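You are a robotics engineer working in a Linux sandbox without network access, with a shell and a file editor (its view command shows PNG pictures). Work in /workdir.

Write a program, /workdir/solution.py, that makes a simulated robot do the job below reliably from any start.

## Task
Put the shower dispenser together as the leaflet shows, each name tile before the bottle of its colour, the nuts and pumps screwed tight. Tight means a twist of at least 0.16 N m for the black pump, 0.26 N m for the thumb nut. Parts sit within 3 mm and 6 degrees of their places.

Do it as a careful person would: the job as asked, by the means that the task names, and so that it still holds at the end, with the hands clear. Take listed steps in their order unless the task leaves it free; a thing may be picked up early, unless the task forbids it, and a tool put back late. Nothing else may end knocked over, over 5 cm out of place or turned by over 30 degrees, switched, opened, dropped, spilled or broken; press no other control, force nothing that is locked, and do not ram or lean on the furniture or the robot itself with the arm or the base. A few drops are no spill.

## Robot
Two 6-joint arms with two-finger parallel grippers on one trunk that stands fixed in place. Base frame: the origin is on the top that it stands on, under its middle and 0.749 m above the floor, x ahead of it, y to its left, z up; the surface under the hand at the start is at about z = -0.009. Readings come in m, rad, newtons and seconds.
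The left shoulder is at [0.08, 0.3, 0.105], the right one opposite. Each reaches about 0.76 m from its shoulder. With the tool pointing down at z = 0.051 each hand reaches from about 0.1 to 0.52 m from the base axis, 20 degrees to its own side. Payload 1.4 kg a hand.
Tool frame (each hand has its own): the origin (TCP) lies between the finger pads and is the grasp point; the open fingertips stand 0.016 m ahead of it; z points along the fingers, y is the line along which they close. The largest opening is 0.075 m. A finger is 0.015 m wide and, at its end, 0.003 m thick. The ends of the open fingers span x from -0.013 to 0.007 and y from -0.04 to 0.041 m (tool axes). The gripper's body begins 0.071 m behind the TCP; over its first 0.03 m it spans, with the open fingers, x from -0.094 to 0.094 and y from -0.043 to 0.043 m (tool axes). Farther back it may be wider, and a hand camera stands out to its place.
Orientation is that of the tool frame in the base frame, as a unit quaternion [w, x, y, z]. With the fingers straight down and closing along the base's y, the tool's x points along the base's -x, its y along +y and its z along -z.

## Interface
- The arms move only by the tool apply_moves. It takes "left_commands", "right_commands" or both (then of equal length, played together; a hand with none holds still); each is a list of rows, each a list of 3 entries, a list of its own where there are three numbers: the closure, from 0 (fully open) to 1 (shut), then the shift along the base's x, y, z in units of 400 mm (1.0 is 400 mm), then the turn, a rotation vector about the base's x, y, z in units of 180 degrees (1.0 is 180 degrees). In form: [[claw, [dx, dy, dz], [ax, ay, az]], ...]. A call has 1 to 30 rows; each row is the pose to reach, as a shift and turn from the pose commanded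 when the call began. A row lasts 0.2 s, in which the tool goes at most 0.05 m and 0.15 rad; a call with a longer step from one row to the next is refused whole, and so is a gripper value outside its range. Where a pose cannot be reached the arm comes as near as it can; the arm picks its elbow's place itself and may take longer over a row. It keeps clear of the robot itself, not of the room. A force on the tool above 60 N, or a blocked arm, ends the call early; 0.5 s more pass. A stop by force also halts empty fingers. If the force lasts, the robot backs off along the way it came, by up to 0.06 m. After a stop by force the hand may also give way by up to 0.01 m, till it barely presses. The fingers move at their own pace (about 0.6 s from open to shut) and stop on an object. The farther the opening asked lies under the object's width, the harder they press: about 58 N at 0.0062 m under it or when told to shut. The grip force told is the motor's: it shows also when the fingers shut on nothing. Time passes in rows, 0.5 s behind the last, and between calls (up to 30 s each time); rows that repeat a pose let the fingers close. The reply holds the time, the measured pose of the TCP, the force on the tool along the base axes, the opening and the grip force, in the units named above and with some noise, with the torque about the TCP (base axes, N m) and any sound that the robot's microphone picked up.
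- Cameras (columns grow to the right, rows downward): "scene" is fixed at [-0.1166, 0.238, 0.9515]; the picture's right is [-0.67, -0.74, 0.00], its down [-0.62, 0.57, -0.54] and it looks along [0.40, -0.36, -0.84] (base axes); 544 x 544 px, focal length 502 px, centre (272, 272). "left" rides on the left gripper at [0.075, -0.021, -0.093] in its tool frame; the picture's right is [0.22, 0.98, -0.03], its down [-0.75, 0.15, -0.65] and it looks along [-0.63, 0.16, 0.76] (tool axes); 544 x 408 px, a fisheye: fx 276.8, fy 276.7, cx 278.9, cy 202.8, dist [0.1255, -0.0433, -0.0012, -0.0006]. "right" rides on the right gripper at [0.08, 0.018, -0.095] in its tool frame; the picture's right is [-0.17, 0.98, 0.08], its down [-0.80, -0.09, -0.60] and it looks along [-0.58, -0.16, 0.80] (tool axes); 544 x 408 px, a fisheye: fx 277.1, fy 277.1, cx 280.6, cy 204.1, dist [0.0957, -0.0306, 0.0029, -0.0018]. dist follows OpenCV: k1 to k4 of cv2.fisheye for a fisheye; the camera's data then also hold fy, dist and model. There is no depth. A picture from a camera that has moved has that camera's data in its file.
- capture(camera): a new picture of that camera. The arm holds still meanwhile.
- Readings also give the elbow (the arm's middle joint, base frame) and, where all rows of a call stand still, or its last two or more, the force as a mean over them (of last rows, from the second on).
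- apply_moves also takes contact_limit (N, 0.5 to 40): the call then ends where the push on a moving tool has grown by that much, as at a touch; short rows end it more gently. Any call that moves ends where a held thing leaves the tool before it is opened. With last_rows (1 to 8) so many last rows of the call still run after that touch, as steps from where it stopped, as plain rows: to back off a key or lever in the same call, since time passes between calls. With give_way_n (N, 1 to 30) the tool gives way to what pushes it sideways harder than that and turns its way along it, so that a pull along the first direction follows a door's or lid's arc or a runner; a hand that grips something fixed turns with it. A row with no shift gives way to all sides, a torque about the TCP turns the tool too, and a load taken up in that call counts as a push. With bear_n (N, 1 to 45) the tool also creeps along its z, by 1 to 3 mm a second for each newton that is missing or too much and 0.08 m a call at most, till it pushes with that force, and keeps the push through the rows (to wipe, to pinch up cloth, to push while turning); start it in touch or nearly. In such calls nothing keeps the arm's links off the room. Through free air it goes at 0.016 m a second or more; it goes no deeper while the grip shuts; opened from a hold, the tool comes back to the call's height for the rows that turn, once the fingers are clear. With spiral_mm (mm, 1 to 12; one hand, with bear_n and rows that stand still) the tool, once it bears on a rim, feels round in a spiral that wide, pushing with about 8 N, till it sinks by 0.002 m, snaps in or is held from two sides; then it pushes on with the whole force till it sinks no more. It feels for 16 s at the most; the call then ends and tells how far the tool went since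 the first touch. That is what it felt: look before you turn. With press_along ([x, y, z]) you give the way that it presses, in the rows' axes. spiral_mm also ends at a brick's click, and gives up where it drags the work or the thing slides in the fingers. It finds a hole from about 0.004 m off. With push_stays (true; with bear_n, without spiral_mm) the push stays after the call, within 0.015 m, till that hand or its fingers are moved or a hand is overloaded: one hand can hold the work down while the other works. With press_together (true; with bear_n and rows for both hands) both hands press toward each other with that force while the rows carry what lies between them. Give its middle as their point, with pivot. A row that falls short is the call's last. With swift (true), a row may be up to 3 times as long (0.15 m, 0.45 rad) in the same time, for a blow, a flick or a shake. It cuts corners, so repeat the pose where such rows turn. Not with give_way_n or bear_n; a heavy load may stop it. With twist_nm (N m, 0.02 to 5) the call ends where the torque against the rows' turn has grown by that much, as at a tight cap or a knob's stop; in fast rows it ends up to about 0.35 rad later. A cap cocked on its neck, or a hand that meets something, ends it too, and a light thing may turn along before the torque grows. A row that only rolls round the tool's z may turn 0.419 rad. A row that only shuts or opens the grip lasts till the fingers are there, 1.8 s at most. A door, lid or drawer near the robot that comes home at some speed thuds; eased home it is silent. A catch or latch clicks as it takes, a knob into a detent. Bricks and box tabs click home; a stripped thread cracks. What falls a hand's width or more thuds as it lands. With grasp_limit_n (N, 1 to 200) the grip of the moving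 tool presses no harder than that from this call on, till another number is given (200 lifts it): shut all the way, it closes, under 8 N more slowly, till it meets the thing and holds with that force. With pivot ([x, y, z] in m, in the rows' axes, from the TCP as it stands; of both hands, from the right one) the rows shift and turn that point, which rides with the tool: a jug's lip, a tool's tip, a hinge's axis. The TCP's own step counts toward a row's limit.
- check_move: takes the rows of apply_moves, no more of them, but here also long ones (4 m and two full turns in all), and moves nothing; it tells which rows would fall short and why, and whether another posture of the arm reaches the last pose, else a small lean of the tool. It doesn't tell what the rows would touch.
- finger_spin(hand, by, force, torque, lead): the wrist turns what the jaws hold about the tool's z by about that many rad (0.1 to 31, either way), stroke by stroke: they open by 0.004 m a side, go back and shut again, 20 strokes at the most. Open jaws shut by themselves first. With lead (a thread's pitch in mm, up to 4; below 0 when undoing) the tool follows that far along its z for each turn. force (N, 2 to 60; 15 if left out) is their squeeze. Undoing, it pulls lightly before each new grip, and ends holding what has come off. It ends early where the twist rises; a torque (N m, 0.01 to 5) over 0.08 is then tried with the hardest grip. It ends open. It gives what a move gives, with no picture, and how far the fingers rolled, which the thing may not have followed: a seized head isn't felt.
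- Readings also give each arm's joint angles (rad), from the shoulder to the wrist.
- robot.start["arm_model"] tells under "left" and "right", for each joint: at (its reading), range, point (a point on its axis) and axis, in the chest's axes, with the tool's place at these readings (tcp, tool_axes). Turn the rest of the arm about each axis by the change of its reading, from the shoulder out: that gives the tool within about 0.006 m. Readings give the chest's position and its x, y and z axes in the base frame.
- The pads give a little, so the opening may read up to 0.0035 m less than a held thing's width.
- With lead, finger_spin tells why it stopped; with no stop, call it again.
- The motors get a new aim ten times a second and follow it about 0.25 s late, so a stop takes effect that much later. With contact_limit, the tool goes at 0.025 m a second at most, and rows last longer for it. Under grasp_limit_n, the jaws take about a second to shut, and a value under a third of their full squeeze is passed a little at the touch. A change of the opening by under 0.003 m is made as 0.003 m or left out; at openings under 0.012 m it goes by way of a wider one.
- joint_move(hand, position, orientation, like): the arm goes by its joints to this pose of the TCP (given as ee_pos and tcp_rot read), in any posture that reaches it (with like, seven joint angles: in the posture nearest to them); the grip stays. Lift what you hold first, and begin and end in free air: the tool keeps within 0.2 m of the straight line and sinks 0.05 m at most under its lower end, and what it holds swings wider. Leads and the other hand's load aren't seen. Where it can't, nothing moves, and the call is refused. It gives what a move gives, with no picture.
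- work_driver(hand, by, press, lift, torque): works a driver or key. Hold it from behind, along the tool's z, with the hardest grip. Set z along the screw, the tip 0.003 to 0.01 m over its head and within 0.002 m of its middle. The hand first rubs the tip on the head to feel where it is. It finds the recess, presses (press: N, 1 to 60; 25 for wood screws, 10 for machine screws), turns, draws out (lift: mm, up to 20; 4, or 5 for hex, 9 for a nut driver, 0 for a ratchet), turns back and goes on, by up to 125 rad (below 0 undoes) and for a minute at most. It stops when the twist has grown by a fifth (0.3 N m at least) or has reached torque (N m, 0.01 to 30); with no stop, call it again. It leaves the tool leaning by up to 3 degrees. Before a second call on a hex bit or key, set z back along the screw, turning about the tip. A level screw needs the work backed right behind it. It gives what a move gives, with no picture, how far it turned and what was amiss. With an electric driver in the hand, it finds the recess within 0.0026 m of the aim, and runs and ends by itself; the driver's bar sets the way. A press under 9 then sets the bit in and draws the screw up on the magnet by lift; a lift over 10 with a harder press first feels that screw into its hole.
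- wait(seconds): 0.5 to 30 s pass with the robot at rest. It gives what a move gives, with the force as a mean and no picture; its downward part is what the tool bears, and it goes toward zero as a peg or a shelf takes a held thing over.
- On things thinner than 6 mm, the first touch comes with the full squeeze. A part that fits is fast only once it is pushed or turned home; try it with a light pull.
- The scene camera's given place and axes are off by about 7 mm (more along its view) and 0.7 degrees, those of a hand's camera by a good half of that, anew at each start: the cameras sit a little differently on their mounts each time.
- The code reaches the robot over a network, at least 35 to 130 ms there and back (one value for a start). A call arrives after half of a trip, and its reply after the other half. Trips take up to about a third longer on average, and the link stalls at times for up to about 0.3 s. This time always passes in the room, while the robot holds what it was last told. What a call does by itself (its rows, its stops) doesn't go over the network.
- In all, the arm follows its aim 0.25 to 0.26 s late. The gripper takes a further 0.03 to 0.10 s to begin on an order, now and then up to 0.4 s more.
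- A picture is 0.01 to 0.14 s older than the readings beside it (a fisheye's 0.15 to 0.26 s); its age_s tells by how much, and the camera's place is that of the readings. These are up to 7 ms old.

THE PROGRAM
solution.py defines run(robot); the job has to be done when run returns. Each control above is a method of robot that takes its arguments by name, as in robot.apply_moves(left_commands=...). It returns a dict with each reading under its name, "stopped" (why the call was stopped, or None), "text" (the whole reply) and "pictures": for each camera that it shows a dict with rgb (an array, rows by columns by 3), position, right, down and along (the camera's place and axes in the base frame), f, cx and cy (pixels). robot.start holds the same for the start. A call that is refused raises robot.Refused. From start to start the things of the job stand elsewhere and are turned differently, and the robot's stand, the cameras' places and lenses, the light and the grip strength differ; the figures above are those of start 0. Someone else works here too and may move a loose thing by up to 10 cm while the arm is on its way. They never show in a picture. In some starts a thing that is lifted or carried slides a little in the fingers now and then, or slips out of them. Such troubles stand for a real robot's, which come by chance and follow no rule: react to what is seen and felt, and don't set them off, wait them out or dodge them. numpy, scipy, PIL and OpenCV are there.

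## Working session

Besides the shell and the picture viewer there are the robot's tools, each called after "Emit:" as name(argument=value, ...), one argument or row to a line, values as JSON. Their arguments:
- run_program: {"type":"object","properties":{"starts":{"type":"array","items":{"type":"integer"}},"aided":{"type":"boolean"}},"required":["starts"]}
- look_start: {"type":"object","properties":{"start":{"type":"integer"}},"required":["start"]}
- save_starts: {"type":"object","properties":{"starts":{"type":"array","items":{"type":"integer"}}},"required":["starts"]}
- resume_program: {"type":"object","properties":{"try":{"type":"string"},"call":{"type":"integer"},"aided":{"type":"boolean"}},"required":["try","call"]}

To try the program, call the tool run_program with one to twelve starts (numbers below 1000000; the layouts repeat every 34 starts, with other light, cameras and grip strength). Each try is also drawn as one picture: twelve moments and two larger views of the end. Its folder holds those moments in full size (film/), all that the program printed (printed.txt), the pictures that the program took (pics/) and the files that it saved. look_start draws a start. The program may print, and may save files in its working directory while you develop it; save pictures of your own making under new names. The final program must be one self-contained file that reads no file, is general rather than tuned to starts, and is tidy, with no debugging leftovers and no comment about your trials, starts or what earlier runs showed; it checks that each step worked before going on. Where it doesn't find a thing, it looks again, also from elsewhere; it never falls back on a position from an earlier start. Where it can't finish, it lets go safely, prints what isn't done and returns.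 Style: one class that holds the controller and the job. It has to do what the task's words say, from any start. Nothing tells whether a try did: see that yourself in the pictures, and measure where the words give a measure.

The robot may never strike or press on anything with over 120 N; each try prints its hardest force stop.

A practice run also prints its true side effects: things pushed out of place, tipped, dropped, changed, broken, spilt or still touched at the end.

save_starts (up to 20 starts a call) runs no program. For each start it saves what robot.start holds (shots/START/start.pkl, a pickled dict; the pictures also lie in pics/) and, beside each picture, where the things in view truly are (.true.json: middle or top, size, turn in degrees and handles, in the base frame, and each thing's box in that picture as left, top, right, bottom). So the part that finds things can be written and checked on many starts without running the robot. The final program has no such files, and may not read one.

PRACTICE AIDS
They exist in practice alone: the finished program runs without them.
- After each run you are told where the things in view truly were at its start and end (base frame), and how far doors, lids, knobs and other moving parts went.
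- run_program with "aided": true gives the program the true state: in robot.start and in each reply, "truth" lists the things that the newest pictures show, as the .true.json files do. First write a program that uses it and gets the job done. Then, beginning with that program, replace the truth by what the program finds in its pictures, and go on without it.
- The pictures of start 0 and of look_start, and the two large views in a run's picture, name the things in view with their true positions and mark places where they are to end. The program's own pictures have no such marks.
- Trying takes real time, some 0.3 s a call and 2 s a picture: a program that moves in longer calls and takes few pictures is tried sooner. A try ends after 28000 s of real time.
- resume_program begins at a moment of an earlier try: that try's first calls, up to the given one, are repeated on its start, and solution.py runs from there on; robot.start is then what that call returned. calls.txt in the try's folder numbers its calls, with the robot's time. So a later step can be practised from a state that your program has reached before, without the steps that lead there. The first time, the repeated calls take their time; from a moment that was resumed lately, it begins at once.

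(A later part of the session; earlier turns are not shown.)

```bash
cd /workdir && cat src/45_grips.py src/50_motion.py src/55_paths.py src/65_planning.py
```

```text
# ---------------------------------------------------------------- grips
# turns: the ways round its axis (deg) in which the part is the same to the fingers.
# holds: the height of the point held, the part's width there, how far out on the fingers it lies, the turn
#   (deg) of the fingers round the part, and the hold's cost.
# leans: of the tool against the part's axis (deg), the best one first; above zero the camera is on top.
# back: how far the open hand stands off. lever: how far from its axis the part has to fit.
# mouths: where it may stick on the way down: the height over its seat, the level on the part that sticks, its play.
# tilts: by how much (deg) its top may lean to the stand's front as it goes in.

LIFT = 0.025
GRIPS = {
    "bottle": Record(turns=range(0, 360, 90), tilts=(0,),
                     holds=((0.09, 0.0475, 0, 0, 0), (0.07, 0.0475, 0, 0, 0), (0.05, 0.0475, 0, 0, 0.5),
                            (0.092, 0.0475, 0.012, 0, 3), *((0.12, 0.022, 0.007, around, 8) for around in (0, 30, 60))),
                     leans=(0, -85, -70, -55, -40, -30, -20, -10, 10, 20, 30, 45, 60, 70, 80),
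                     back=0.045, weight=0.8, lever=0.024, mouths=((0.02, 0, 0.0012),)),
    "bar": Record(turns=(0, 180), tilts=(0, 2, 4), holds=((0.006, 0.038, 0.008, 0, 0), (0.006, 0.038, 0.0115, 0, 2)),
                  leans=(0, -40, -30, -20, -10, 10, 20, 30, 40),
                  back=0.035, weight=1.5, lever=0.09, mouths=((0.026, 0, 0.0015), (0.016, 0, 0.0011))),
    "nut": Record(turns=range(0, 360, 15), tilts=(0,),
                  holds=((0.0105, 0.026, 0.008, 0, 0), (0.0125, 0.026, 0.008, 0, 0.5)),
                  leans=(0, -50, -40, -30, -20, -10, 10, 20, 35, 50),
                  back=0.035, weight=0.3, lever=0.007, mouths=((0.0034, 0, 0.001),)),
    "pump": Record(turns=range(0, 360, 12), tilts=(0,),
                   holds=((0.011, 0.031, 0.007, 0, 0), (0.005, 0.031, 0.009, 0, 1), (0.014, 0.031, 0.01, 0, 0.7),
                          (-0.03, 0.0044, 0.008, 0, 4), (-0.055, 0.0044, 0.008, 0, 5), (-0.078, 0.0044, 0.008, 0, 7),
                          (0.04, 0.02, 0.009, 0, 8)),
                   leans=(-60, -130, -115, -100, -88, -80, -70, -48, -36, 36, 48, 60, 72, 84, 100, 115, 130),
                   back=0.04, weight=0.3, lever=0.01, mouths=((0.095, TUBE_Z, 0.004), (0.01, 0, 0.0012))),
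    "tile": Record(turns=(0, 180), tilts=(0, 3, 6),
                   holds=((0.026, 0.046, 0.007, 90, 0), (0.03, 0.046, 0.009, 90, 0.5), (0.027, 0.046, 0.0138, 90, 2),
                          (0.028, 0.006, 0.006, 0, 3), (0.026, 0.046, 0.016, 90, 6)),
                   leans=(-35, -85, -75, -60, -45, -25, -15, 0, 15, 25, 35, 45, 55, 70, 85),
                   back=0.035, weight=0.1, lever=0.03, mouths=((0.012, 0, 0.0009),)),
}


def grips_of(part, scale):
    """The ways (hold and lean x turn) to hold the part: the tool's poses in its frame, the widths and the costs."""
    spec, solids = GRIPS[part.kind], part.shape.solids
    ways = np.array([(*hold, lean * DEG) for hold in spec.holds for lean in spec.leans]) * [scale, scale, 1, 1, 1, 1]
    height, width, out, around, cost, lean = ways.T[..., None]
    poses = shift(z=height) @ turn("z", (around + spec.turns) * DEG) @ turn("y", np.pi + lean) @ shift(0.002, 0, -out)
    out_of_sight = 60 * np.maximum(-height * np.sin(lean) - 0.025, 0)
    costs = np.tile(cost + out_of_sight + (np.abs(lean) - np.abs(lean[0])) ** 2, len(spec.turns))
    for row, tools, (level, size, *_) in zip(costs, poses, ways):
        untouched = solids[(solids[:, 0] != 0) | (np.abs(solids[:, 2] - level) > solids[:, 5] + 1e-6)]
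        for bodies, opening, margin in ((solids, size + SPARE, 0.003), (untouched, size, 0.0048 * scale)):
            balls = carry(tools, hand_balls(0, opening)).reshape(-1, 4)
            free = distance_to(bodies, balls[:, :3]) - balls[:, 3]
            row[free.reshape(len(row), -1).min(1) < margin] = np.inf
    return poses, np.broadcast_to(width, costs.shape), costs


def squeeze(free, snug, least, price):
    """The cost of so little room: 5 where it is snug, then up to the price more, and infinite under the least."""
    cost = 5 * snug / np.maximum(free, snug) + price * np.maximum(snug - free, 0) / (snug - least)
    return np.where(free > least, cost, np.inf)


def rise_of(part, scale):
    """How far over its seat the part is lined up."""
    return GRIPS[part.kind].mouths[0][0] * scale + 0.011
# ---------------------------------------------------------------- the job

# How much more twist is given than is asked for.
TWIST_MARGIN = 1.25
PARKED = np.array([0, -0.45, 1.15, 1.33, 0, 0])
# Postures (shoulder to roll) that keep the hand high and near its base, and the swings to look from.
SURVEY = (((-0.1, 1.3, 1.45, -0.8, 1.9), (-1.4, -0.7, 0, 0.7, 1.4)), ((-0.5, 1.9, 1.45, -1.2, 1.7), (1.2, 0, -1.2)),
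          ((-0.3, 1.45, 1.45, 0, 0), (-0.8, 0, 0.8)), ((-0.5, 1.9, 1.45, 1.2, -1.7), (1.2, 0, -1.2)),
          ((-0.1, 1.3, 1.45, 0.8, -1.9), (-1.4, -0.7, 0, 0.7, 1.4)))


class DispenserAssembly:
    """Controls both arms and does the job. A step that doesn't work raises RuntimeError."""

    def __init__(self, robot):
        self.robot = robot
        self.random = np.random.default_rng(0)
        self.arms = [make_arm(robot.start, "left", 1), make_arm(robot.start, "right", -1)]
        self.things = []
        self.stand = self.table = self.order = self.reply = self.move = None
        self.scale = 1.0
        self.read(robot.start)

    # ------------------------------------------------------------ moving

    def read(self, reply):
        """Take in the readings and work out where the hands truly are."""
        self.reply = reply
        for arm in self.arms:
            reading = read_joints(reply, arm.name, arm.side)
            arm.heading = np.clip(arm.heading + (reading[0] - arm.reading[0]) / TRIM_MEAN[10], -1, 1)
            arm.reading = reading
            arm.q = reading + self.error(arm, reading)
            arm.tool = tool_pose(arm.base, arm.q)
            arm.opening = reply[arm.name + "_gripper_width"]
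            if arm.part:
                arm.part.pose = arm.tool @ invert(arm.grasp)

    def error(self, arm, q):
        return error_terms(q, arm.heading) @ arm.trim[JOINT_TRIMS]

    def sag(self, arm, q):
        """How far the joints give under the part that the hand holds."""
        weight = GRIPS[arm.part.kind].weight if arm.part else 0.0
        return -weight * jacobian(arm.base, q, tool_pose(arm.base, q)[:3, 3])[2] / STIFFNESS

    def send(self, arm, aims, **options):
        """Command these true joint angles, one row for each; says whether a limit on the twist ended the move."""
        if not (self.room(arm, np.array(aims)) > -0.15).all():
            raise RuntimeError("a pose is out of reach")
        commands = np.clip([q - self.error(arm, q) - self.sag(arm, q) for q in aims], JOINT_LOW, JOINT_HIGH)
        commands = subdivide([arm.command, *commands], 0.048)
        for first in range(0, len(commands), 30):
            origin, batch = tool_pose(arm.stated_base, arm.command), commands[first:first + 30]
            steps = [gap(origin, pose) for pose in tool_pose(arm.stated_base, batch)]
            rows = [[arm.closure, (step[:3] / 0.4).tolist(), (step[3:] / np.pi).tolist()] for step in steps]
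            self.read(self.robot.apply_moves(**{arm.name + "_commands": rows}, **options))
            arm.command, stop = batch[-1], self.reply["stopped"] or ""
            if stop or "out of reach" in self.reply["text"]:
                self.hold_still(arm)
                if "torque" not in stop and (stop or length(arm.reading - commands[-1]) > 0.08):
                    raise RuntimeError(stop or "the %s arm falls short" % arm.name)
                return bool(stop)
        return False

    def hold_still(self, arm):
        """Make the measured pose the commanded one, which is unknown after a move that has ended early."""
        arm.command = arm.reading
        with contextlib.suppress(self.robot.Refused):
            self.read(self.robot.joint_move(hand=arm.name, position=self.reply[arm.name + "_ee_pos"],
                                            orientation=self.reply[arm.name + "_tcp_rot"],
                                            like=self.reply[arm.name + "_joint angles"]))

    def follow(self, arm, aims):
        """Move through these joint angles, each joint's command leading by its friction."""
        leading = aims + 0.88 * lead_for(arm, aims, np.tanh(np.diff([arm.q, *aims], axis=0) * len(aims) / 0.004))
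        self.send(arm, [*leading, leading[-1], leading[-1], aims[-1]])

    def glide(self, arm, goal, step=0.008):
        """Move the tool in a straight line, by step (m) in each row."""
        self.follow(arm, joint_angles(arm.base, between(arm.tool, goal, step)))

    def settle(self, arm, goal, tolerance=0.001, point=0 * Z, weights=np.diag([1, 1, 0.5, 0.03, 0.03, 0.03])):
        """Coax a few joints at a time through their friction until this point of the tool is where it should be.

        What the friction turns out to be beyond the expected is kept as the arm's drag.
        """
        goal = goal @ shift(*point)
        choices = weights @ jacobian(arm.base, arm.q, goal[:3, 3]) * JOINT_SETS[:, None]
        for _ in range(9):
            miss, start = weights @ gap(arm.tool @ shift(*point), goal), arm.q
            if np.abs(miss).max() < tolerance:
                return
            steps = np.linalg.pinv(choices) @ miss * JOINT_SETS
            leads = lead_for(arm, [start], np.sign(steps))
            doubts = JERK * np.abs(leads) + 0.1 * np.abs(steps)
            left = np.c_[dot(choices, steps[:, None]) - miss, length(choices * doubts[:, None])]
            best = (length(left) + (self.room(arm, start + steps) < min(self.room(arm, start), -0.005) - 1e-4)).argmin()
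            step = steps[best] / max(1, length(steps[best]) / 0.08)
            self.send(arm, [start + step + np.clip(0.2 * step, -0.002, 0.002) + leads[best]] * 3 + [start + step])
            made = (arm.q - start) * np.sign(step)
            lack = np.clip(0.6 * (np.abs(step) - made), -0.008, 0.008) + 0.0015 * (made < 0.0015)
            arm.drag = np.clip(arm.drag + lack * [step < 0, step > 0], -0.5 * DEAD_BAND, 0.025)
        arm.drag = 0.5 * arm.drag

    def dip(self, arm, depth):
        """Lower or raise the hand by the shoulder alone, which keeps its aim."""
        angle = -depth / jacobian(arm.base, arm.q, arm.tool[:3, 3])[2, 1]
        self.follow(arm, arm.q + np.outer(np.linspace(0, angle, 5)[1:], np.eye(6)[1]))

    def open_to(self, arm, opening, force=200):
        arm.closure = float(np.clip(1 - opening / FULL_OPENING, 0, 1))
        for _ in range(4):
            self.send(arm, [arm.q] * 2, grasp_limit_n=force)
            if abs(arm.opening - opening) < 0.003 or self.reply[arm.name + "_finger_force"] > min(0.8 * force, 25):
                return
    # ------------------------------------------------------------ keeping clear

    def other(self, arm):
        return self.arms[arm is self.arms[0]]

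    def besides(self, *excepted):
        return [thing for thing in self.things if not any(thing is other for other in excepted)]

    def room(self, arm, q):
        """How far the joints are from their limits; negative where they can't take these angles."""
        points, axes, _ = linkage(shift(), q)
        outreach = dot(points[..., 4, :], np.cross(axes[..., 1, :], Z))
        q = q - arm.trim[:6]
        room = np.minimum(np.minimum(q - JOINT_LOW, JOINT_HIGH - q).min(-1) - 0.03, 4 * (outreach - 0.06))
        return np.nan_to_num(room, nan=-1.0)

    def balls(self, arm, q, opening=None):
        """Balls that fill the hand (as it is, or empty with this opening) and the arm, for each row of joint angles."""
        points, axes, tool = linkage(arm.base, q)
        local = hand_balls(arm.side, opening or arm.opening)
        if arm.part and not opening:
            edges = arm.part.shape.edges[::7]
            local = np.r_[local, np.c_[apply(invert(arm.grasp), edges[:, :3]), edges[:, 12]]]
        return carry(tool, local), link_balls(points, axes)

    def clearances(self, arm, q, things, opening=None):
        """For each row of joint angles, the distances (up to 0.04) to each thing, to both arms and to the table.

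        With an opening, this looks ahead to an empty hand that works while the other arm is parked.
        While a bottle is unaccounted for, the table counts as that high.
        """
        hand, links = self.balls(arm, q, opening)
        balls = np.concatenate([hand, links[:, 2:]], 1)
        posture = PARKED if opening else self.other(arm).q
        others = np.concatenate(self.balls(self.other(arm), posture[None]), 1)[0] + [0, 0, 0, 0.015]
        other = make_thing("robot", shift(), pieces=[cluster(np.r_[others[:-30:5], others[-30:]])])
        columns = [clearance(balls, thing) for thing in [*things, other]]
        spacing = length(hand[:, ::-2, None, :3] - links[:, None, :4, :3]) - hand[:, ::-2, 3:] - links[:, None, :4, 3]
        table = 0.12 * (self.missing("bottle") > 0)
        columns += [spacing.min((1, 2)) - 0.005, (balls[..., 2] - balls[..., 3]).min(1) - table]
        return np.minimum(np.stack(columns, 1), 0.04)

    def route(self, arm, goal):
        """A clear joint path to the goal: the shortest in a random road map, whose roads are tested as needed."""
        if not self.room(arm, goal) > -0.03:
            raise RuntimeError("a pose is out of reach")
        ends, things = np.array([arm.q, goal]), self.besides(arm.part)
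        tightest = self.clearances(arm, ends, things) - 0.002
        least_room = min(0, self.room(arm, ends).min()) - 0.001

        def clear(q):
            away = length(tool_pose(arm.base, q)[:, None, :3, 3] - tool_pose(arm.base, ends)[:, :3, 3])
            margin = np.minimum((tightest + 6 * berth * away[..., None]).min(1), berth)
            return (self.clearances(arm, q, things) > margin).all(1) & (self.room(arm, q) > least_room)

        for count, berth in ((0, 0.02), (150, 0.02), (400, 0.02), (400, 0.01), (900, 0.005)):
            nodes = self.random.dirichlet([0.4] * 3, count) @ [*ends, PARKED]
            nodes += self.random.normal(size=(count, 6)) * self.random.uniform(0.03, 0.2 + count / 1500, (count, 1))
            nodes = np.vstack([nodes, *arm.trail[:count]])
            nodes = np.r_[ends, nodes[clear(nodes)]]
            roads = length((nodes[:, None] - nodes) * [1, 1, 0.8, 0.6, 0.5, 0.3]) + 0.05
            path = shortest_way(roads ** (1 + count / 1000), lambda pair: clear(subdivide(nodes[pair], 0.008)).all())
            if path:
                arm.trail = [*nodes[path], *arm.trail[:20]]
                return nodes[path]
        raise RuntimeError("there is no clear way for the %s arm" % arm.name)

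    def travel(self, arm, goal):
        """Go to these joint angles by a clear way, slowly where it is tight."""
        if not self.other(arm).part and goal is not PARKED:
            self.park(self.other(arm))
        path, aims, arm.drag = self.route(arm, goal), [], 0.0
        for leg in zip(path, path[1:]):
            steps = subdivide(leg, 0.004)
            free = self.clearances(arm, steps, self.besides(arm.part)).min(1)
            rows = np.cumsum(0.004 / np.clip(1.1 * np.minimum(free, 0.008 * np.arange(len(free), 0, -1)), 0.008, 1))
            aims.extend(steps[np.flatnonzero(np.diff(np.floor(rows), append=-1))])
        self.follow(arm, np.array(aims))

    def parked(self, arm):
        return np.abs(arm.q - PARKED).max() < 0.1

    def park(self, arm):
        if not self.parked(arm):
            self.travel(arm, PARKED)
    # ------------------------------------------------------------ planning

    def access(self, arm, part, tools, widths, rise):
        """What it costs to take or leave the part with the tool in these poses; infinite where it can't be done.

        The last of the margins to joint limits and to other things may be used up, at a high cost.
        Poses like those in which something has gone wrong with this part cost more.
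        """
        back, things, cost = GRIPS[part.kind].back, self.besides(part), np.full(tools.shape[:-2], np.inf)
        for width in np.unique(widths):
            chosen = (widths == width) & (np.abs(tools[..., 2, 1]) < 0.7) & (tools[..., 2, 2] < 0)
            chosen[chosen] = self.room(arm, joint_angles(arm.base, tools[chosen])) > 0.01
            poses = tools[chosen]
            stages = [poses @ shift(z=-back * n / 2) for n in range(3)] + [shift(z=rise / n) @ poses for n in (1, 2)]
            q = joint_angles(arm.base, np.array(stages))
            value = squeeze(self.room(arm, q).min(0), 0.01, -0.02, 10) + 8 * poses[:, 2, 1] ** 2
            for angles in q:
                left = np.isfinite(value)
                free = self.clearances(arm, angles[left], things, width + SPARE)
                value[left] += squeeze(free[:, :-1].min(1), 0.0006, -0.015, 40) + squeeze(free[:, -1], 4e-4, -0.002, 10)
            cost[chosen] = value
        for failed_arm, tool in part.failures:
            unlike = length(length((tools - tool) * [1.6, 1.6, 1.6, 6]))
            cost += 4 * (failed_arm is arm) * np.exp(-unlike ** 2)
        return cost

    def plan_stroke(self, part):
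        """The grip from which a seated part can be turned farthest, and how far that is."""
        grips, widths, liking = grips_of(part, self.scale)
        costs = np.array([self.access(arm, part, part.pose @ grips, widths, 0) for arm in self.arms])
        costs += self.whim(part, costs.shape)
        onward = np.array([np.roll(costs, n, -1) for n in range(costs.shape[-1] // 2 + 1)])
        angles = np.linspace(0, np.pi, len(onward))[1:]
        costs = np.maximum.accumulate(onward)[1:] + liking + 8 / angles[:, None, None, None]
        steps, arm, way, around = np.unravel_index(costs.argmin(), costs.shape)
        return Record(cost=costs.min(), part=part, arm=self.arms[arm], grip=grips[way, around], width=widths[way, 0],
                      angle=angles[steps])

    def free_spots(self, part, lying):
        """Poses on the bare table in which the part, found in the pose lying, may be put down for a while."""
        x, y, yaw = self.random.uniform((0.1, -0.5, 0), (0.5, 0.5, 2 * np.pi), (600, 3)).T
        rests = [shift(), shift(*-lying[:2, 3]) @ lying if lying[2, 2] < 0.5 and lying[2, 3] < 0.03 else shift()]
        if part.kind == "pump":
            rests = rests_of("pump", self.scale)[0] @ turn("z", [-np.arctan2(lying[2, 1], lying[2, 0]), 1.8, -1.8])
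        poses = shift(x, y * np.abs(2 * y)) @ turn("z", yaw) @ self.random.choice(rests, len(x))
        points = part.shape.edges[::7, :3]
        balls = carry(poses, np.c_[points, np.full(len(points), 0.02)])
        inside = np.abs(apply(invert(self.table.pose), poses[:, :3, 3])[:, :2]) < np.array(TABLE_SIZE) / 2 - 0.1
        return poses[np.all([clearance(balls, thing) > 0 for thing in self.besides(part)], 0) & inside.all(1)][:80]

    def plan(self, part, seat, aside=False):
        """The best next move for a part: to its seat, or (always, if it is to go aside) to a spot on the way there."""
        grips, widths, liking = grips_of(part, self.scale)
        tilts = np.array(GRIPS[part.kind].tilts)
        seated = np.concatenate(seat @ turn("x", tilts[:, None, None] * DEG) @ grips, 1)
        take, fit = (np.array([self.access(arm, part, tools, widths[:, :1], rise) for arm in self.arms]) for tools, rise
                     in ((part.pose @ grips, LIFT), (self.stand.pose @ seated, rise_of(part, self.scale))))
        eyes = (seated @ self.arms[0].camera)[..., :3, 3].reshape(-1, 3)
        for thing in self.fitted("bottle", "bar"):
            fit += 1.5 * hidden_by(thing.shape, thing.seat, seat[:3, 3], eyes, 0).reshape(fit.shape[1:])
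        fit += tilts.repeat(grips.shape[1])
        take, places = take + liking + self.whim(part, take.shape), [None]
        leave = np.broadcast_to(fit.min(-1, keepdims=True), take.shape)[None]
        visit, costs = leave[:0], take + leave + 99 * aside
        for good_enough in (6, 12, 20):
            if costs.min() < good_enough or costs.min() < take.min() + fit.min() + good_enough - 4:
                break
            useful = np.any([cost < cost.min() + good_enough / 2 for cost in (take, leave[0] + liking)], (0, 1))
            spots = self.free_spots(part, part.pose)
            places.extend(spots)
            visit = np.r_[visit, np.full((len(spots), *take.shape), np.inf)]
            for n, arm in enumerate(self.arms):
                visit[-len(spots):, n, useful] = self.access(arm, part, spots[:, None] @ grips[useful], widths[useful],
                                                             LIFT)
            for _ in range(2):
                onward = (visit + liking + leave.min(0)).min((1, 2, 3), keepdims=True)
                leave = np.r_[leave[:1], visit + onward + 2]
            costs = np.r_[costs[:1], take + leave[1:]]
        place, arm, way, around = np.unravel_index(costs.argmin(), costs.shape)
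        return Record(cost=costs.min(), part=part, arm=self.arms[arm], grip=grips[way, around], width=widths[way, 0],
                      spot=places[place], seat=seated[way, fit[arm, way].argmin()] @ invert(grips[way, around]))

    def whim(self, part, shape):
        """Random costs for each arm and way, so that what has failed is tried differently."""
        return min(len(part.failures), 6) * self.random.random(shape[:2] + (1,))
```

```bash
cd /workdir && cat src/30_vision.py src/60_seeing.py
```

```text
# ---------------------------------------------------------------- pictures

def make_view(picture):
    """A picture with its lens and its camera's pose as the robot reads it."""
    pose = shift(*picture["position"])
    left, _, right = np.linalg.svd(np.c_[picture["right"], picture["down"], picture["along"]])
    pose[:3, :3] = left @ right
    return Record(rgb=cv2.GaussianBlur(np.asarray(picture["rgb"], np.uint8), (0, 0), 0.6), pose=pose,
                  focal=np.array([picture["f"], picture["fy"]]),
                  centre=np.array([picture["cx"], picture["cy"]]), bend=np.r_[picture["dist"][::-1], 1])


def project(view, points):
    local = (points - view.pose[:3, 3]) @ view.pose[:3, :3]
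    aside = length(local[..., :2]) + 1e-12
    angle = np.arctan2(aside, local[..., 2])
    radius = angle * np.polyval(view.bend, np.minimum(angle ** 2, 2))
    return local[..., :2] * (radius / aside)[..., None] * view.focal + view.centre


def sample(image, pixels, mode=cv2.INTER_LINEAR):
    """The image at an array of pixel positions; zero outside it."""
    if not pixels.size:
        return np.zeros(pixels.shape[:-1] + image.shape[2:], image.dtype)
    values = cv2.remap(image, pixels.astype(np.float32).reshape(len(pixels), -1, 2), None, mode)
    return values.reshape(pixels.shape[:-1] + image.shape[2:])


def free_mask(view):
    """Non-zero where the picture shows neither the hand nor its own border."""
    mask = np.zeros(view.rgb.shape[:2], np.uint8)
    mask[3:-3, 3:-3] = 1
    rows, columns = np.indices(mask.shape)
    mask[np.hypot(columns - view.centre[0], rows - view.centre[1]) > 1.1 * view.focal[0]] = 0
    tool, opening = view.pose @ invert(view.arm.camera), view.opening
    sections = ((0.016, -0.006, 0.003), (-0.012, -0.03, 0.008), (-0.06, -0.075, 0.028), (-0.08, -0.075, 0.028))
    hulls = [[(x, sign * (opening / 2 + y), z) for z, back, thick in pair for x in (back, 0.0055) for y in (0, thick)]
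             for sign in (1, -1) for pair in zip(sections, sections[1:])]
    hulls.append(list(itertools.product((-0.1, 0.005), (-0.06, 0, 0.06), (-0.06, -0.2))))
    for hull in hulls:
        outline = cv2.convexHull(project(view, apply(tool, np.array(hull))).round().astype(np.int32))
        cv2.fillConvexPoly(mask, outline, 0)
    return cv2.erode(mask, np.ones((5, 5), np.uint8))


def in_sight(view, points, blockers=()):
    """Which points the view shows, given things that may hide them."""
    seen, blockers = sample(view.free, project(view, points), cv2.INTER_NEAREST) > 0, [*blockers, *view.blockers]
    if seen.any() and blockers:
        eye, middle = view.pose[:3, 3], points[seen].mean(0)
        centres = np.array([centre_of(thing) for thing in blockers]) - eye
        along = np.clip(centres @ unit(middle - eye), 0, length(middle - eye))
        aside = length(centres - along[:, None] * unit(middle - eye)) - length(points[seen] - middle).max()
        for thing, distance in zip(blockers, aside):
            if distance < thing.shape.radius:
                seen[seen] = ~hidden_by(thing.shape, thing.pose, eye, points[seen], 0.001)
    return seen


def outline(view, shape, pose, blockers=()):
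    """The shape's visible edge points, their outward normals in the picture and their contrasts."""
    eye = (view.pose[:3, 3] - pose[:3, 3]) @ pose[:3, :3]
    points, tangent, face, beyond, rounding, contrast = np.split(shape.edges, [3, 6, 9, 12, 13], 1)
    toward = unit(eye - points)
    outward = np.cross(tangent, toward)
    crease = (dot(beyond, toward) > 0) & (dot(beyond, face) < 0.5)
    seen = (dot(face, toward) >= 0) & (length(outward) > 0.3) & ~(crease & (rounding[:, 0] > 0))
    seen &= ~(crease & ((dot(beyond, toward) > dot(face, toward)) | contrast.any(1)))
    outward = unit(outward)
    local = points + rounding * outward
    world = apply(pose, local)
    seen[seen] = in_sight(view, world[seen], blockers)
    seen[seen] = ~hidden_by(shape, pose, view.pose[:3, 3], world[seen], -0.0018)
    pixels = project(view, world[seen])
    along = unit(project(view, apply(pose, local[seen] + 1e-4 * tangent[seen])) - pixels)
    return Record(view=view, points=local[seen], pixels=pixels, along=along,
                  normals=along[:, ::-1] * [-1, 1], contrast=contrast[seen], index=np.flatnonzero(seen))


def edge_strength(trace, offsets):
    """For each edge point, how much the picture looks like that edge at offsets along its normal."""
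    steps = np.r_[offsets[0] - 1, offsets[0] - 0.5, offsets, offsets[-1] + 0.5, offsets[-1] + 1]
    pixels = trace.pixels[:, None] + steps[:, None] * trace.normals[:, None]
    lanes = np.array([sample(trace.view.rgb, pixels + k * trace.along[:, None]) for k in (-1.5, 0, 1.5)], np.float32)
    lanes /= lanes.mean((0, 2), keepdims=True) + 20
    profile = lanes.mean(0)
    across = profile[:, :-4] - profile[:, 4:]
    lengthwise = length(lanes[0] - lanes[2])[:, 2:-2] / 1.5
    strength = np.where(trace.contrast.any(1)[:, None], dot(across, trace.contrast[:, None]), length(across))
    free = sample(trace.view.free, pixels[:, 2:-2], cv2.INTER_NEAREST)
    return np.maximum(strength - lengthwise, 0) * free


def edge_candidates(trace, reach, keep=3):
    """Offsets (px) and weights of the best few edges near each edge point."""
    offsets = np.arange(-np.ceil(reach), np.ceil(reach) + 0.1, 0.5)
    strength = edge_strength(trace, offsets)
    before, at, after = strength[:, :-2], strength[:, 1:-1], strength[:, 2:]
    peaks = np.where((at > before) & (at >= after) & (np.minimum(before, after) > 0), at, 0)
    places = offsets[1:-1] + 0.25 * (after - before) / np.maximum(2 * at - before - after, 1e-6) * (peaks > 0)
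    best = np.argsort(-peaks, 1)[:, :keep]
    peaks = np.take_along_axis(peaks, best, 1)
    weights = peaks ** 2 / (peaks ** 2 + 0.06 ** 2) * np.sqrt(peaks / (peaks[:, :1] + 1e-9))
    return np.take_along_axis(places, best, 1), weights


def agreement(trace):
    """For each edge point, from 0 to 1, how well an edge in the picture bears it out."""
    places, weights = edge_candidates(trace, 3)
    return (weights * np.exp(-(places / 1.3) ** 2)).max(1)


def fit_outline(views, shape, pose, spread, reaches, blockers=(), growth=0.0):
    """Move the shape until its outline lies on edges of the pictures.

    spread (6 x n) spans the likely steps from the given pose, and growth is the likely
    change in size; reaches (m) says how far to look for edges in each round. Gives the
    pose, the factor in size, the number of edge points in sight, and the share found of
    all of them and of those whose contrast is known.
    """
    spread = np.block([[spread, np.zeros((6, 1))], [np.zeros(spread.shape[1]), growth]])
    moved = np.zeros(spread.shape[1])
    start, pieces = pose, [(shape.solids, shape.edges)]
    for reach in reaches:
        traces = [t for t in (outline(v, shape, pose, blockers) for v in views) if len(t.points) > 3]
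        if not traces:
            break
        for trace in traces:
            world = apply(pose, trace.points)
            span = max(2.0, reach * trace.view.focal[0] / length(world - trace.view.pose[:3, 3]).mean())
            trace.places, trace.weights = edge_candidates(trace, span)
            slope = dot(project(trace.view, world + 1e-4 * np.eye(3)[:, None]) - trace.pixels, trace.normals).T / 1e-4
            lever = world - pose[:3, 3]
            trace.slope = np.c_[slope, np.cross(lever, slope), dot(lever, slope)] @ spread
            trace.span = np.full((len(world), 1), span)
        slope, places, weights, span = (np.vstack([getattr(t, name) for t in traces])
                                        for name in ("slope", "places", "weights", "span"))
        step = np.zeros_like(moved)
        for share in (0.7, 0.5, 0.35, 0.25, 0.25):
            width = np.maximum(share * span, 0.7)
            pull = weights * np.exp(-0.5 * ((places - (slope @ step)[:, None]) / width) ** 2)
            pull /= (pull.sum(1, keepdims=True) + 0.3) * width ** 2
            step = np.linalg.solve(slope.T @ (slope * pull.sum(1)[:, None]) + np.eye(len(step)),
                                   slope.T @ dot(pull, places) - moved)
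        moved += step
        pose, shape = nudge(start, spread[:6] @ moved), make_shape(pieces, 1 + spread[6] @ moved)
    traces = [outline(view, shape, pose, blockers) for view in views]
    found, marked = np.hstack([(agreement(trace), trace.contrast.any(1)) for trace in traces] + [([], [])])
    return Record(pose=pose, factor=1 + spread[6] @ moved, count=len(found), share=found.sum() / (len(found) + 5),
                  marked_share=found @ marked / (marked.sum() + 5))
    # ------------------------------------------------------------ seeing

    def look(self, arm):
        """A picture from the hand's camera, with the camera's true pose."""
        view = make_view(self.robot.capture(camera=arm.name)["pictures"][arm.name])
        view.arm, view.opening, view.reading, view.pose = arm, arm.opening, arm.reading, arm.tool @ arm.camera
        view.terms = error_terms(arm.reading, arm.heading)
        view.free, view.blockers = free_mask(view), [hand_of(self.other(arm))]
        return view

    def viewpoint(self, arm, point, distance, dislike, blockers):
        """Cost and joint angles of a good place to see the point from; dislike rates the directions from it."""
        around, tilt, far, roll, up, aside = self.random.uniform(
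            (-np.pi, 0.1, 0.85, -np.pi, -0.45, -0.4), (np.pi, 1.3, 1.6, np.pi, -0.15, 0.4), (2500, 6)).T
        cameras = (shift(*point) @ turn("z", around) @ turn("y", tilt + np.pi) @ shift(z=-far * distance)
                   @ turn("z", roll) @ turn("x", up) @ turn("y", aside))
        q = joint_angles(arm.base, cameras @ invert(arm.camera))
        cost = far + dislike(unit(cameras[:, :3, 3] - point)) + 0.1 * length(q - arm.q)
        for thing in blockers:
            cost += 2 * hidden_by(thing.shape, thing.pose, point, cameras[:, :3, 3], 0.003)
        fit = np.flatnonzero((self.room(arm, q) > 0) & (np.abs(q[:, 0]) < 1.7))
        fit = fit[self.clearances(arm, q[fit], self.things).min(1) > 0.03]
        return min(((cost[n], arm, q[n]) for n in fit), key=lambda option: option[0], default=(np.inf, arm, PARKED))

    def look_at(self, point, distance, count, excepted=None, arms=None):
        """Pictures of the point from different sides."""
        views = []

        def dislike(ways):
            return (np.arccos(ways[:, 2]) - 0.5) ** 2 + sum(
                np.maximum(0.7 - length(ways - unit(view.pose[:3, 3] - point)), 0) for view in views)

        for _ in range(count):
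            options = [self.viewpoint(arm, point, distance, dislike, self.besides(excepted))
                       for arm in arms or self.arms]
            _, arm, q = min(options, key=lambda option: option[0] + 0.4 * self.parked(option[1]))
            with contextlib.suppress(RuntimeError):
                self.travel(arm, q)
                views.append(self.look(arm))
        return views

    def survey(self, views):
        """Add pictures of the table from high up, from all postures that the walls allow and that are new."""
        for arm in self.arms:
            for q in (np.r_[swing, posture] for posture, swings in SURVEY for swing in swings):
                options = q + arm.trim[:6] - np.outer(np.arange(0, 0.6, 0.1), [arm.side, 0, 0, 0, 0, 0])
                for q in options[self.clearances(arm, options, self.things).min(1) > 0.025][:1]:
                    if all(view.arm is not arm or length(view.reading - q) > 0.3 for view in views):
                        self.travel(arm, q)
                        if arm.opening > 0.016:
                            self.open_to(arm, 0.013)
                        views.append(self.look(arm))

    def refit(self, views, thing, reaches=(0.006, 0.004, 0.003)):
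        """Correct the pose of a thing that lies loose, and say what share of its outline is there."""
        blockers = self.besides(thing)
        views = best_views(views, thing, blockers)
        spread = flat(reaches[0], 0.15)
        if len(views) > 1:
            spread = flat(reaches[0], 0.15, 0.003 if thing.kind in ("pump", "bar", "tile") else 0.001,
                          0.12 if thing.kind == "pump" else 0.005)
        fit = fit_outline(views, thing.shape, thing.pose, spread, reaches, blockers)
        if thing.kind in ("pump", "bottle") and len(views) > 1 and fit.share > 0.25:
            thing.pose = fit.pose
            fit = fit_outline(views, thing.shape, best_roll(views, thing, blockers), spread, reaches, blockers)
        thing.pose = fit.pose
        if thing.kind == "pump" and len(views) > 1:
            return min(fit.share, fit.marked_share)
        return max(fit.share, (fit.share + fit.marked_share) / 2 * (thing.kind == "bottle"))

    def measure_stand(self, views, stand, reaches):
        """Correct the stand's pose and size, and say what share of its outline is there."""
        blockers = self.besides(stand)
        fit = fit_outline(best_views(views, stand, blockers, 12), stand.shape, stand.pose, flat(0.005, 0.05),
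                          reaches, blockers, 0.05)
        stand.pose, stand.shape = fit.pose, make_shape([(stand.shape.solids, stand.shape.edges)], fit.factor)
        return fit.share

    def all_of(self, kind):
        return [thing for thing in self.things if thing.kind == kind]

    def missing(self, kind):
        return STOCK[kind][0] - len(self.all_of(kind))

    def adopt(self, views, kind, poses):
        """Add things of this kind near those of the poses that the views bear out."""
        guesses = [make_thing(kind, pose, self.scale) for pose in poses]
        shares = [self.refit(views, guess) for guess in guesses]
        for share, guess in sorted(zip(shares, guesses), key=lambda pair: -pair[0]):
            core = np.r_[corners_of(guess)[0].mean(0), 0][None, None]
            taken = any(clearance(core, thing)[0] < 0.008 * (thing.kind == kind) for thing in self.things)
            if share > STOCK[kind][1] and self.missing(kind) and not taken:
                guess.redness = redness_of(best_views(views, guess, self.things), guess, self.things)
                self.things.append(guess)

    def search(self, views, kind, ways=1):
        """Look through the views for what is missing of this kind, lying in its usual way or in more ways."""
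        holders = self.all_of("tile holder") * (kind == "tile")
        poses = [holder.pose @ self.scaled(x, 0, 0.006) for holder in holders for x in PLACES]
        if self.missing(kind):
            shape, area = make_thing(kind, None, self.scale).shape, bare_area(self.table, self.things)
            finders = [(likely_poses, 8 * self.missing(kind))] + [(poses_by_darkness, 8)] * (kind == "pump")
            for rest in rests_of(kind, self.scale)[:ways * (ways > 1 or not holders)]:
                poses += [pose for finder, count in finders
                          for pose in finder(views, shape, rest, (0, 2 * np.pi), area, self.things, count)]
            self.adopt(views, kind, poses)

    def scaled(self, x, y, z):
        return shift(x * self.scale, y * self.scale, z * self.scale)

    def find_stand(self, views):
        """Find the stand, and round it the table and the room that the arms may use."""
        self.things = robot_fixtures(self.arms)
        area = bare_area(None, self.things)
        guesses = [make_thing("stand", pose, scale) for scale in (0.95, 1.05) for pose in likely_poses(
            views, make_thing("stand", None, scale).shape, shift(), FACING, area, self.things, 2)]
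        shares = [self.measure_stand(views, guess, (0.012, 0.006, 0.004, 0.003)) for guess in guesses]
        if max(shares) < STOCK["stand"][1]:
            raise RuntimeError("the stand is not to be seen")
        self.stand, self.table = guesses[np.argmax(shares)], make_thing("table", None)
        area = np.hypot(MAP_X[:, None] - self.stand.pose[0, 3], MAP_Y - self.stand.pose[1, 3]) < 0.1
        self.table.pose = likely_poses(views, self.table.shape, shift(), FACING, area, self.things, 1)[0]
        self.things += [self.stand, make_thing("walls", self.table.pose)]

    def recalibrate(self, views):
        calibrate(self.arms, views, (8, 3))
        self.read(self.reply)
        self.measure_stand(views, self.stand, (0.008, 0.004, 0.002, 0.002))
        self.scale = self.stand.shape.radius / make_thing("stand", None).shape.radius

    def take_stock(self):
        """Calibrate the arms, read the leaflet and find all things."""
        sides = [box((0, side * 1.59, 0), (2, 2, 2), 9) for side in (1, -1)]
        self.things, views = robot_fixtures(self.arms) + [make_thing("walls", shift(), pieces=sides)], []
        for arm in self.arms:
            path = np.array([arm.q, arm.q, arm.q, PARKED])
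            path[1:3, 1:4] = (0, 1.3, 1.45), PARKED[1:4]
            self.follow(arm, subdivide(path, 0.04))
        self.survey(views)
        calibrate(self.arms, views, (32, 10))
        self.read(self.reply)
        self.find_stand(views)
        self.survey(views)
        self.recalibrate(views)
        fit = fit_leaflet(views, self.table, self.things)
        leaflet = make_thing("leaflet", fit.pose, fit.factor)
        self.order = colour_order(best_views(views, leaflet, self.things), leaflet, self.things)
        self.things.append(leaflet)
        for kind in STOCK:
            self.search(views, kind, 1 + (kind == "pump holder"))
        self.things += [make_thing("bar rest", shift(*bar.pose[:2, 3]) @ turn("z", yaw_of(bar.pose)), self.scale)
                        for bar in self.all_of("bar")]
        for arm in self.arms[::-1]:
            for swing, reach in ((0.3, 0.3), (-0.2, 0.42), (-0.8, 0.42), (-0.9, 0.25)):
                spot = arm.base @ turn("z", swing * arm.side) @ shift(reach, 0, -0.1)
                views += self.look_at(spot[:3, 3], 0.2, 2, arms=[arm])
        self.recalibrate(views)
        for thing in self.besides(self.stand):
            if thing.kind in STOCK:
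                thing.shape = make_thing(thing.kind, None, self.scale).shape
                self.refit(views, thing, (0.008, 0.004, 0.003))
        for kind in STOCK:
            self.search(views, kind, 2)

    def loose(self, kind):
        return [thing for thing in self.all_of(kind) if thing.seat is None]

    def fitted(self, *kinds):
        return [thing for thing in self.things if thing.kind in kinds and thing.seat is not None]

    def inspect(self, kind, views):
        """Look closely at the loose parts of this kind whose poses are in doubt, and forget those that aren't there."""
        for part in self.loose(kind):
            if not part.inspected:
                close = self.look_at(centre_of(part), 0.14 + part.shape.radius, 3, part)
                self.refit(close, part, (0.008, 0.005))
                part.inspected = self.refit(close, part, (0.005, 0.003, 0.002)) > STOCK[kind][1] - 0.03
                if kind == "tile" and part.pose[2, 2] < 0.5:
                    part.pose = name_up(close, part, self.besides(part))
                if not part.inspected:
                    self.things = self.besides(part)
                    views += close

    def locate(self, kind):
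        """Make sure where the parts of this kind are; seek missing ones nearby, then from above, then from low down."""
        views = []
        self.inspect(kind, views)
        for stage in range(not views, 5):
            if not self.missing(kind) or (stage and self.loose(kind) and kind in THREADS):
                return
            if stage:
                self.survey(views)
            spots = [centre_of(thing) for thing in self.all_of("pump holder") + [self.stand]] * (stage == 2)
            spots += list(self.random.uniform((0.05, -0.65, 0), (0.6, 0.65, 0), (8 * (stage > 2), 3)))
            for spot in spots:
                views += self.look_at(spot * [1, 1, 0] + 0.02 * Z, 0.27, 5 if stage == 2 else 2)
            self.search(views, kind, 2)
            self.inspect(kind, views)
        if self.missing(kind):
            raise RuntimeError("a %s is nowhere to be seen" % kind)

    def fit_stand(self, views, pose, reaches):
        """The fit of the stand, together with the bottles and the bar in it, near this pose."""
        parts = self.fitted("bottle", "bar")
        shape = make_shape([moved(self.stand.shape, 0 * Z)] + [moved(part.shape, part.seat[:3, 3]) for part in parts])
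        level = shift(*pose[:2, 3]) @ turn("z", yaw_of(pose))
        return fit_outline(views, shape, level, flat(reaches[0] / 3, 2 * reaches[0], 0.001, 0.002), reaches,
                           self.besides(self.stand, *parts))

    def see_stand(self, views, mark=None):
        """The stand's pose as the views show it; shifted across the view so that the mark, a part in it, fits best."""
        fit = self.fit_stand(views, self.stand.pose, (0.006, 0.003, 0.002, 0.001))
        if fit.count > 80 and fit.share < 0.2:
            raise RuntimeError("the stand is not where it was")
        seat, spread = shift(), flat(0.0007, 0.003, 0)
        if mark:
            way = unit(centre_of(mark) - views[0].pose[:3, 3])
            seat, spread = mark.seat, np.c_[[0.001 * unit(np.cross(Z, way)), 0.0003 * way[2] * way * [1, 1, 0]],
                                            np.zeros((2, 3))].T
        mark = mark or self.stand
        return fit_outline(views, mark.shape, fit.pose @ seat, spread, (0.002, 0.001),
                           self.besides(mark)).pose @ invert(seat)

    def set_stand(self, pose):
        self.stand.pose = pose
        for part in self.fitted(*SEATS):
            part.pose = pose @ part.seat

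    def relocate_stand(self):
        """Find the stand again, in case that it has been moved."""
        views, reaches = self.look_at(centre_of(self.stand), 0.3, 4, self.stand), (0.02, 0.012, 0.006, 0.003)
        fit = self.fit_stand(views, self.stand.pose, reaches)
        if fit.share < 0.45:
            self.survey(views)
            others = self.besides(self.stand, *self.fitted(*SEATS))
            poses = likely_poses(views, self.stand.shape, shift(), FACING, bare_area(self.table, others), others, 6)
            fit = max(fit, *(self.fit_stand(views, pose, reaches) for pose in poses), key=lambda fit: fit.share)
        self.set_stand(fit.pose)
```

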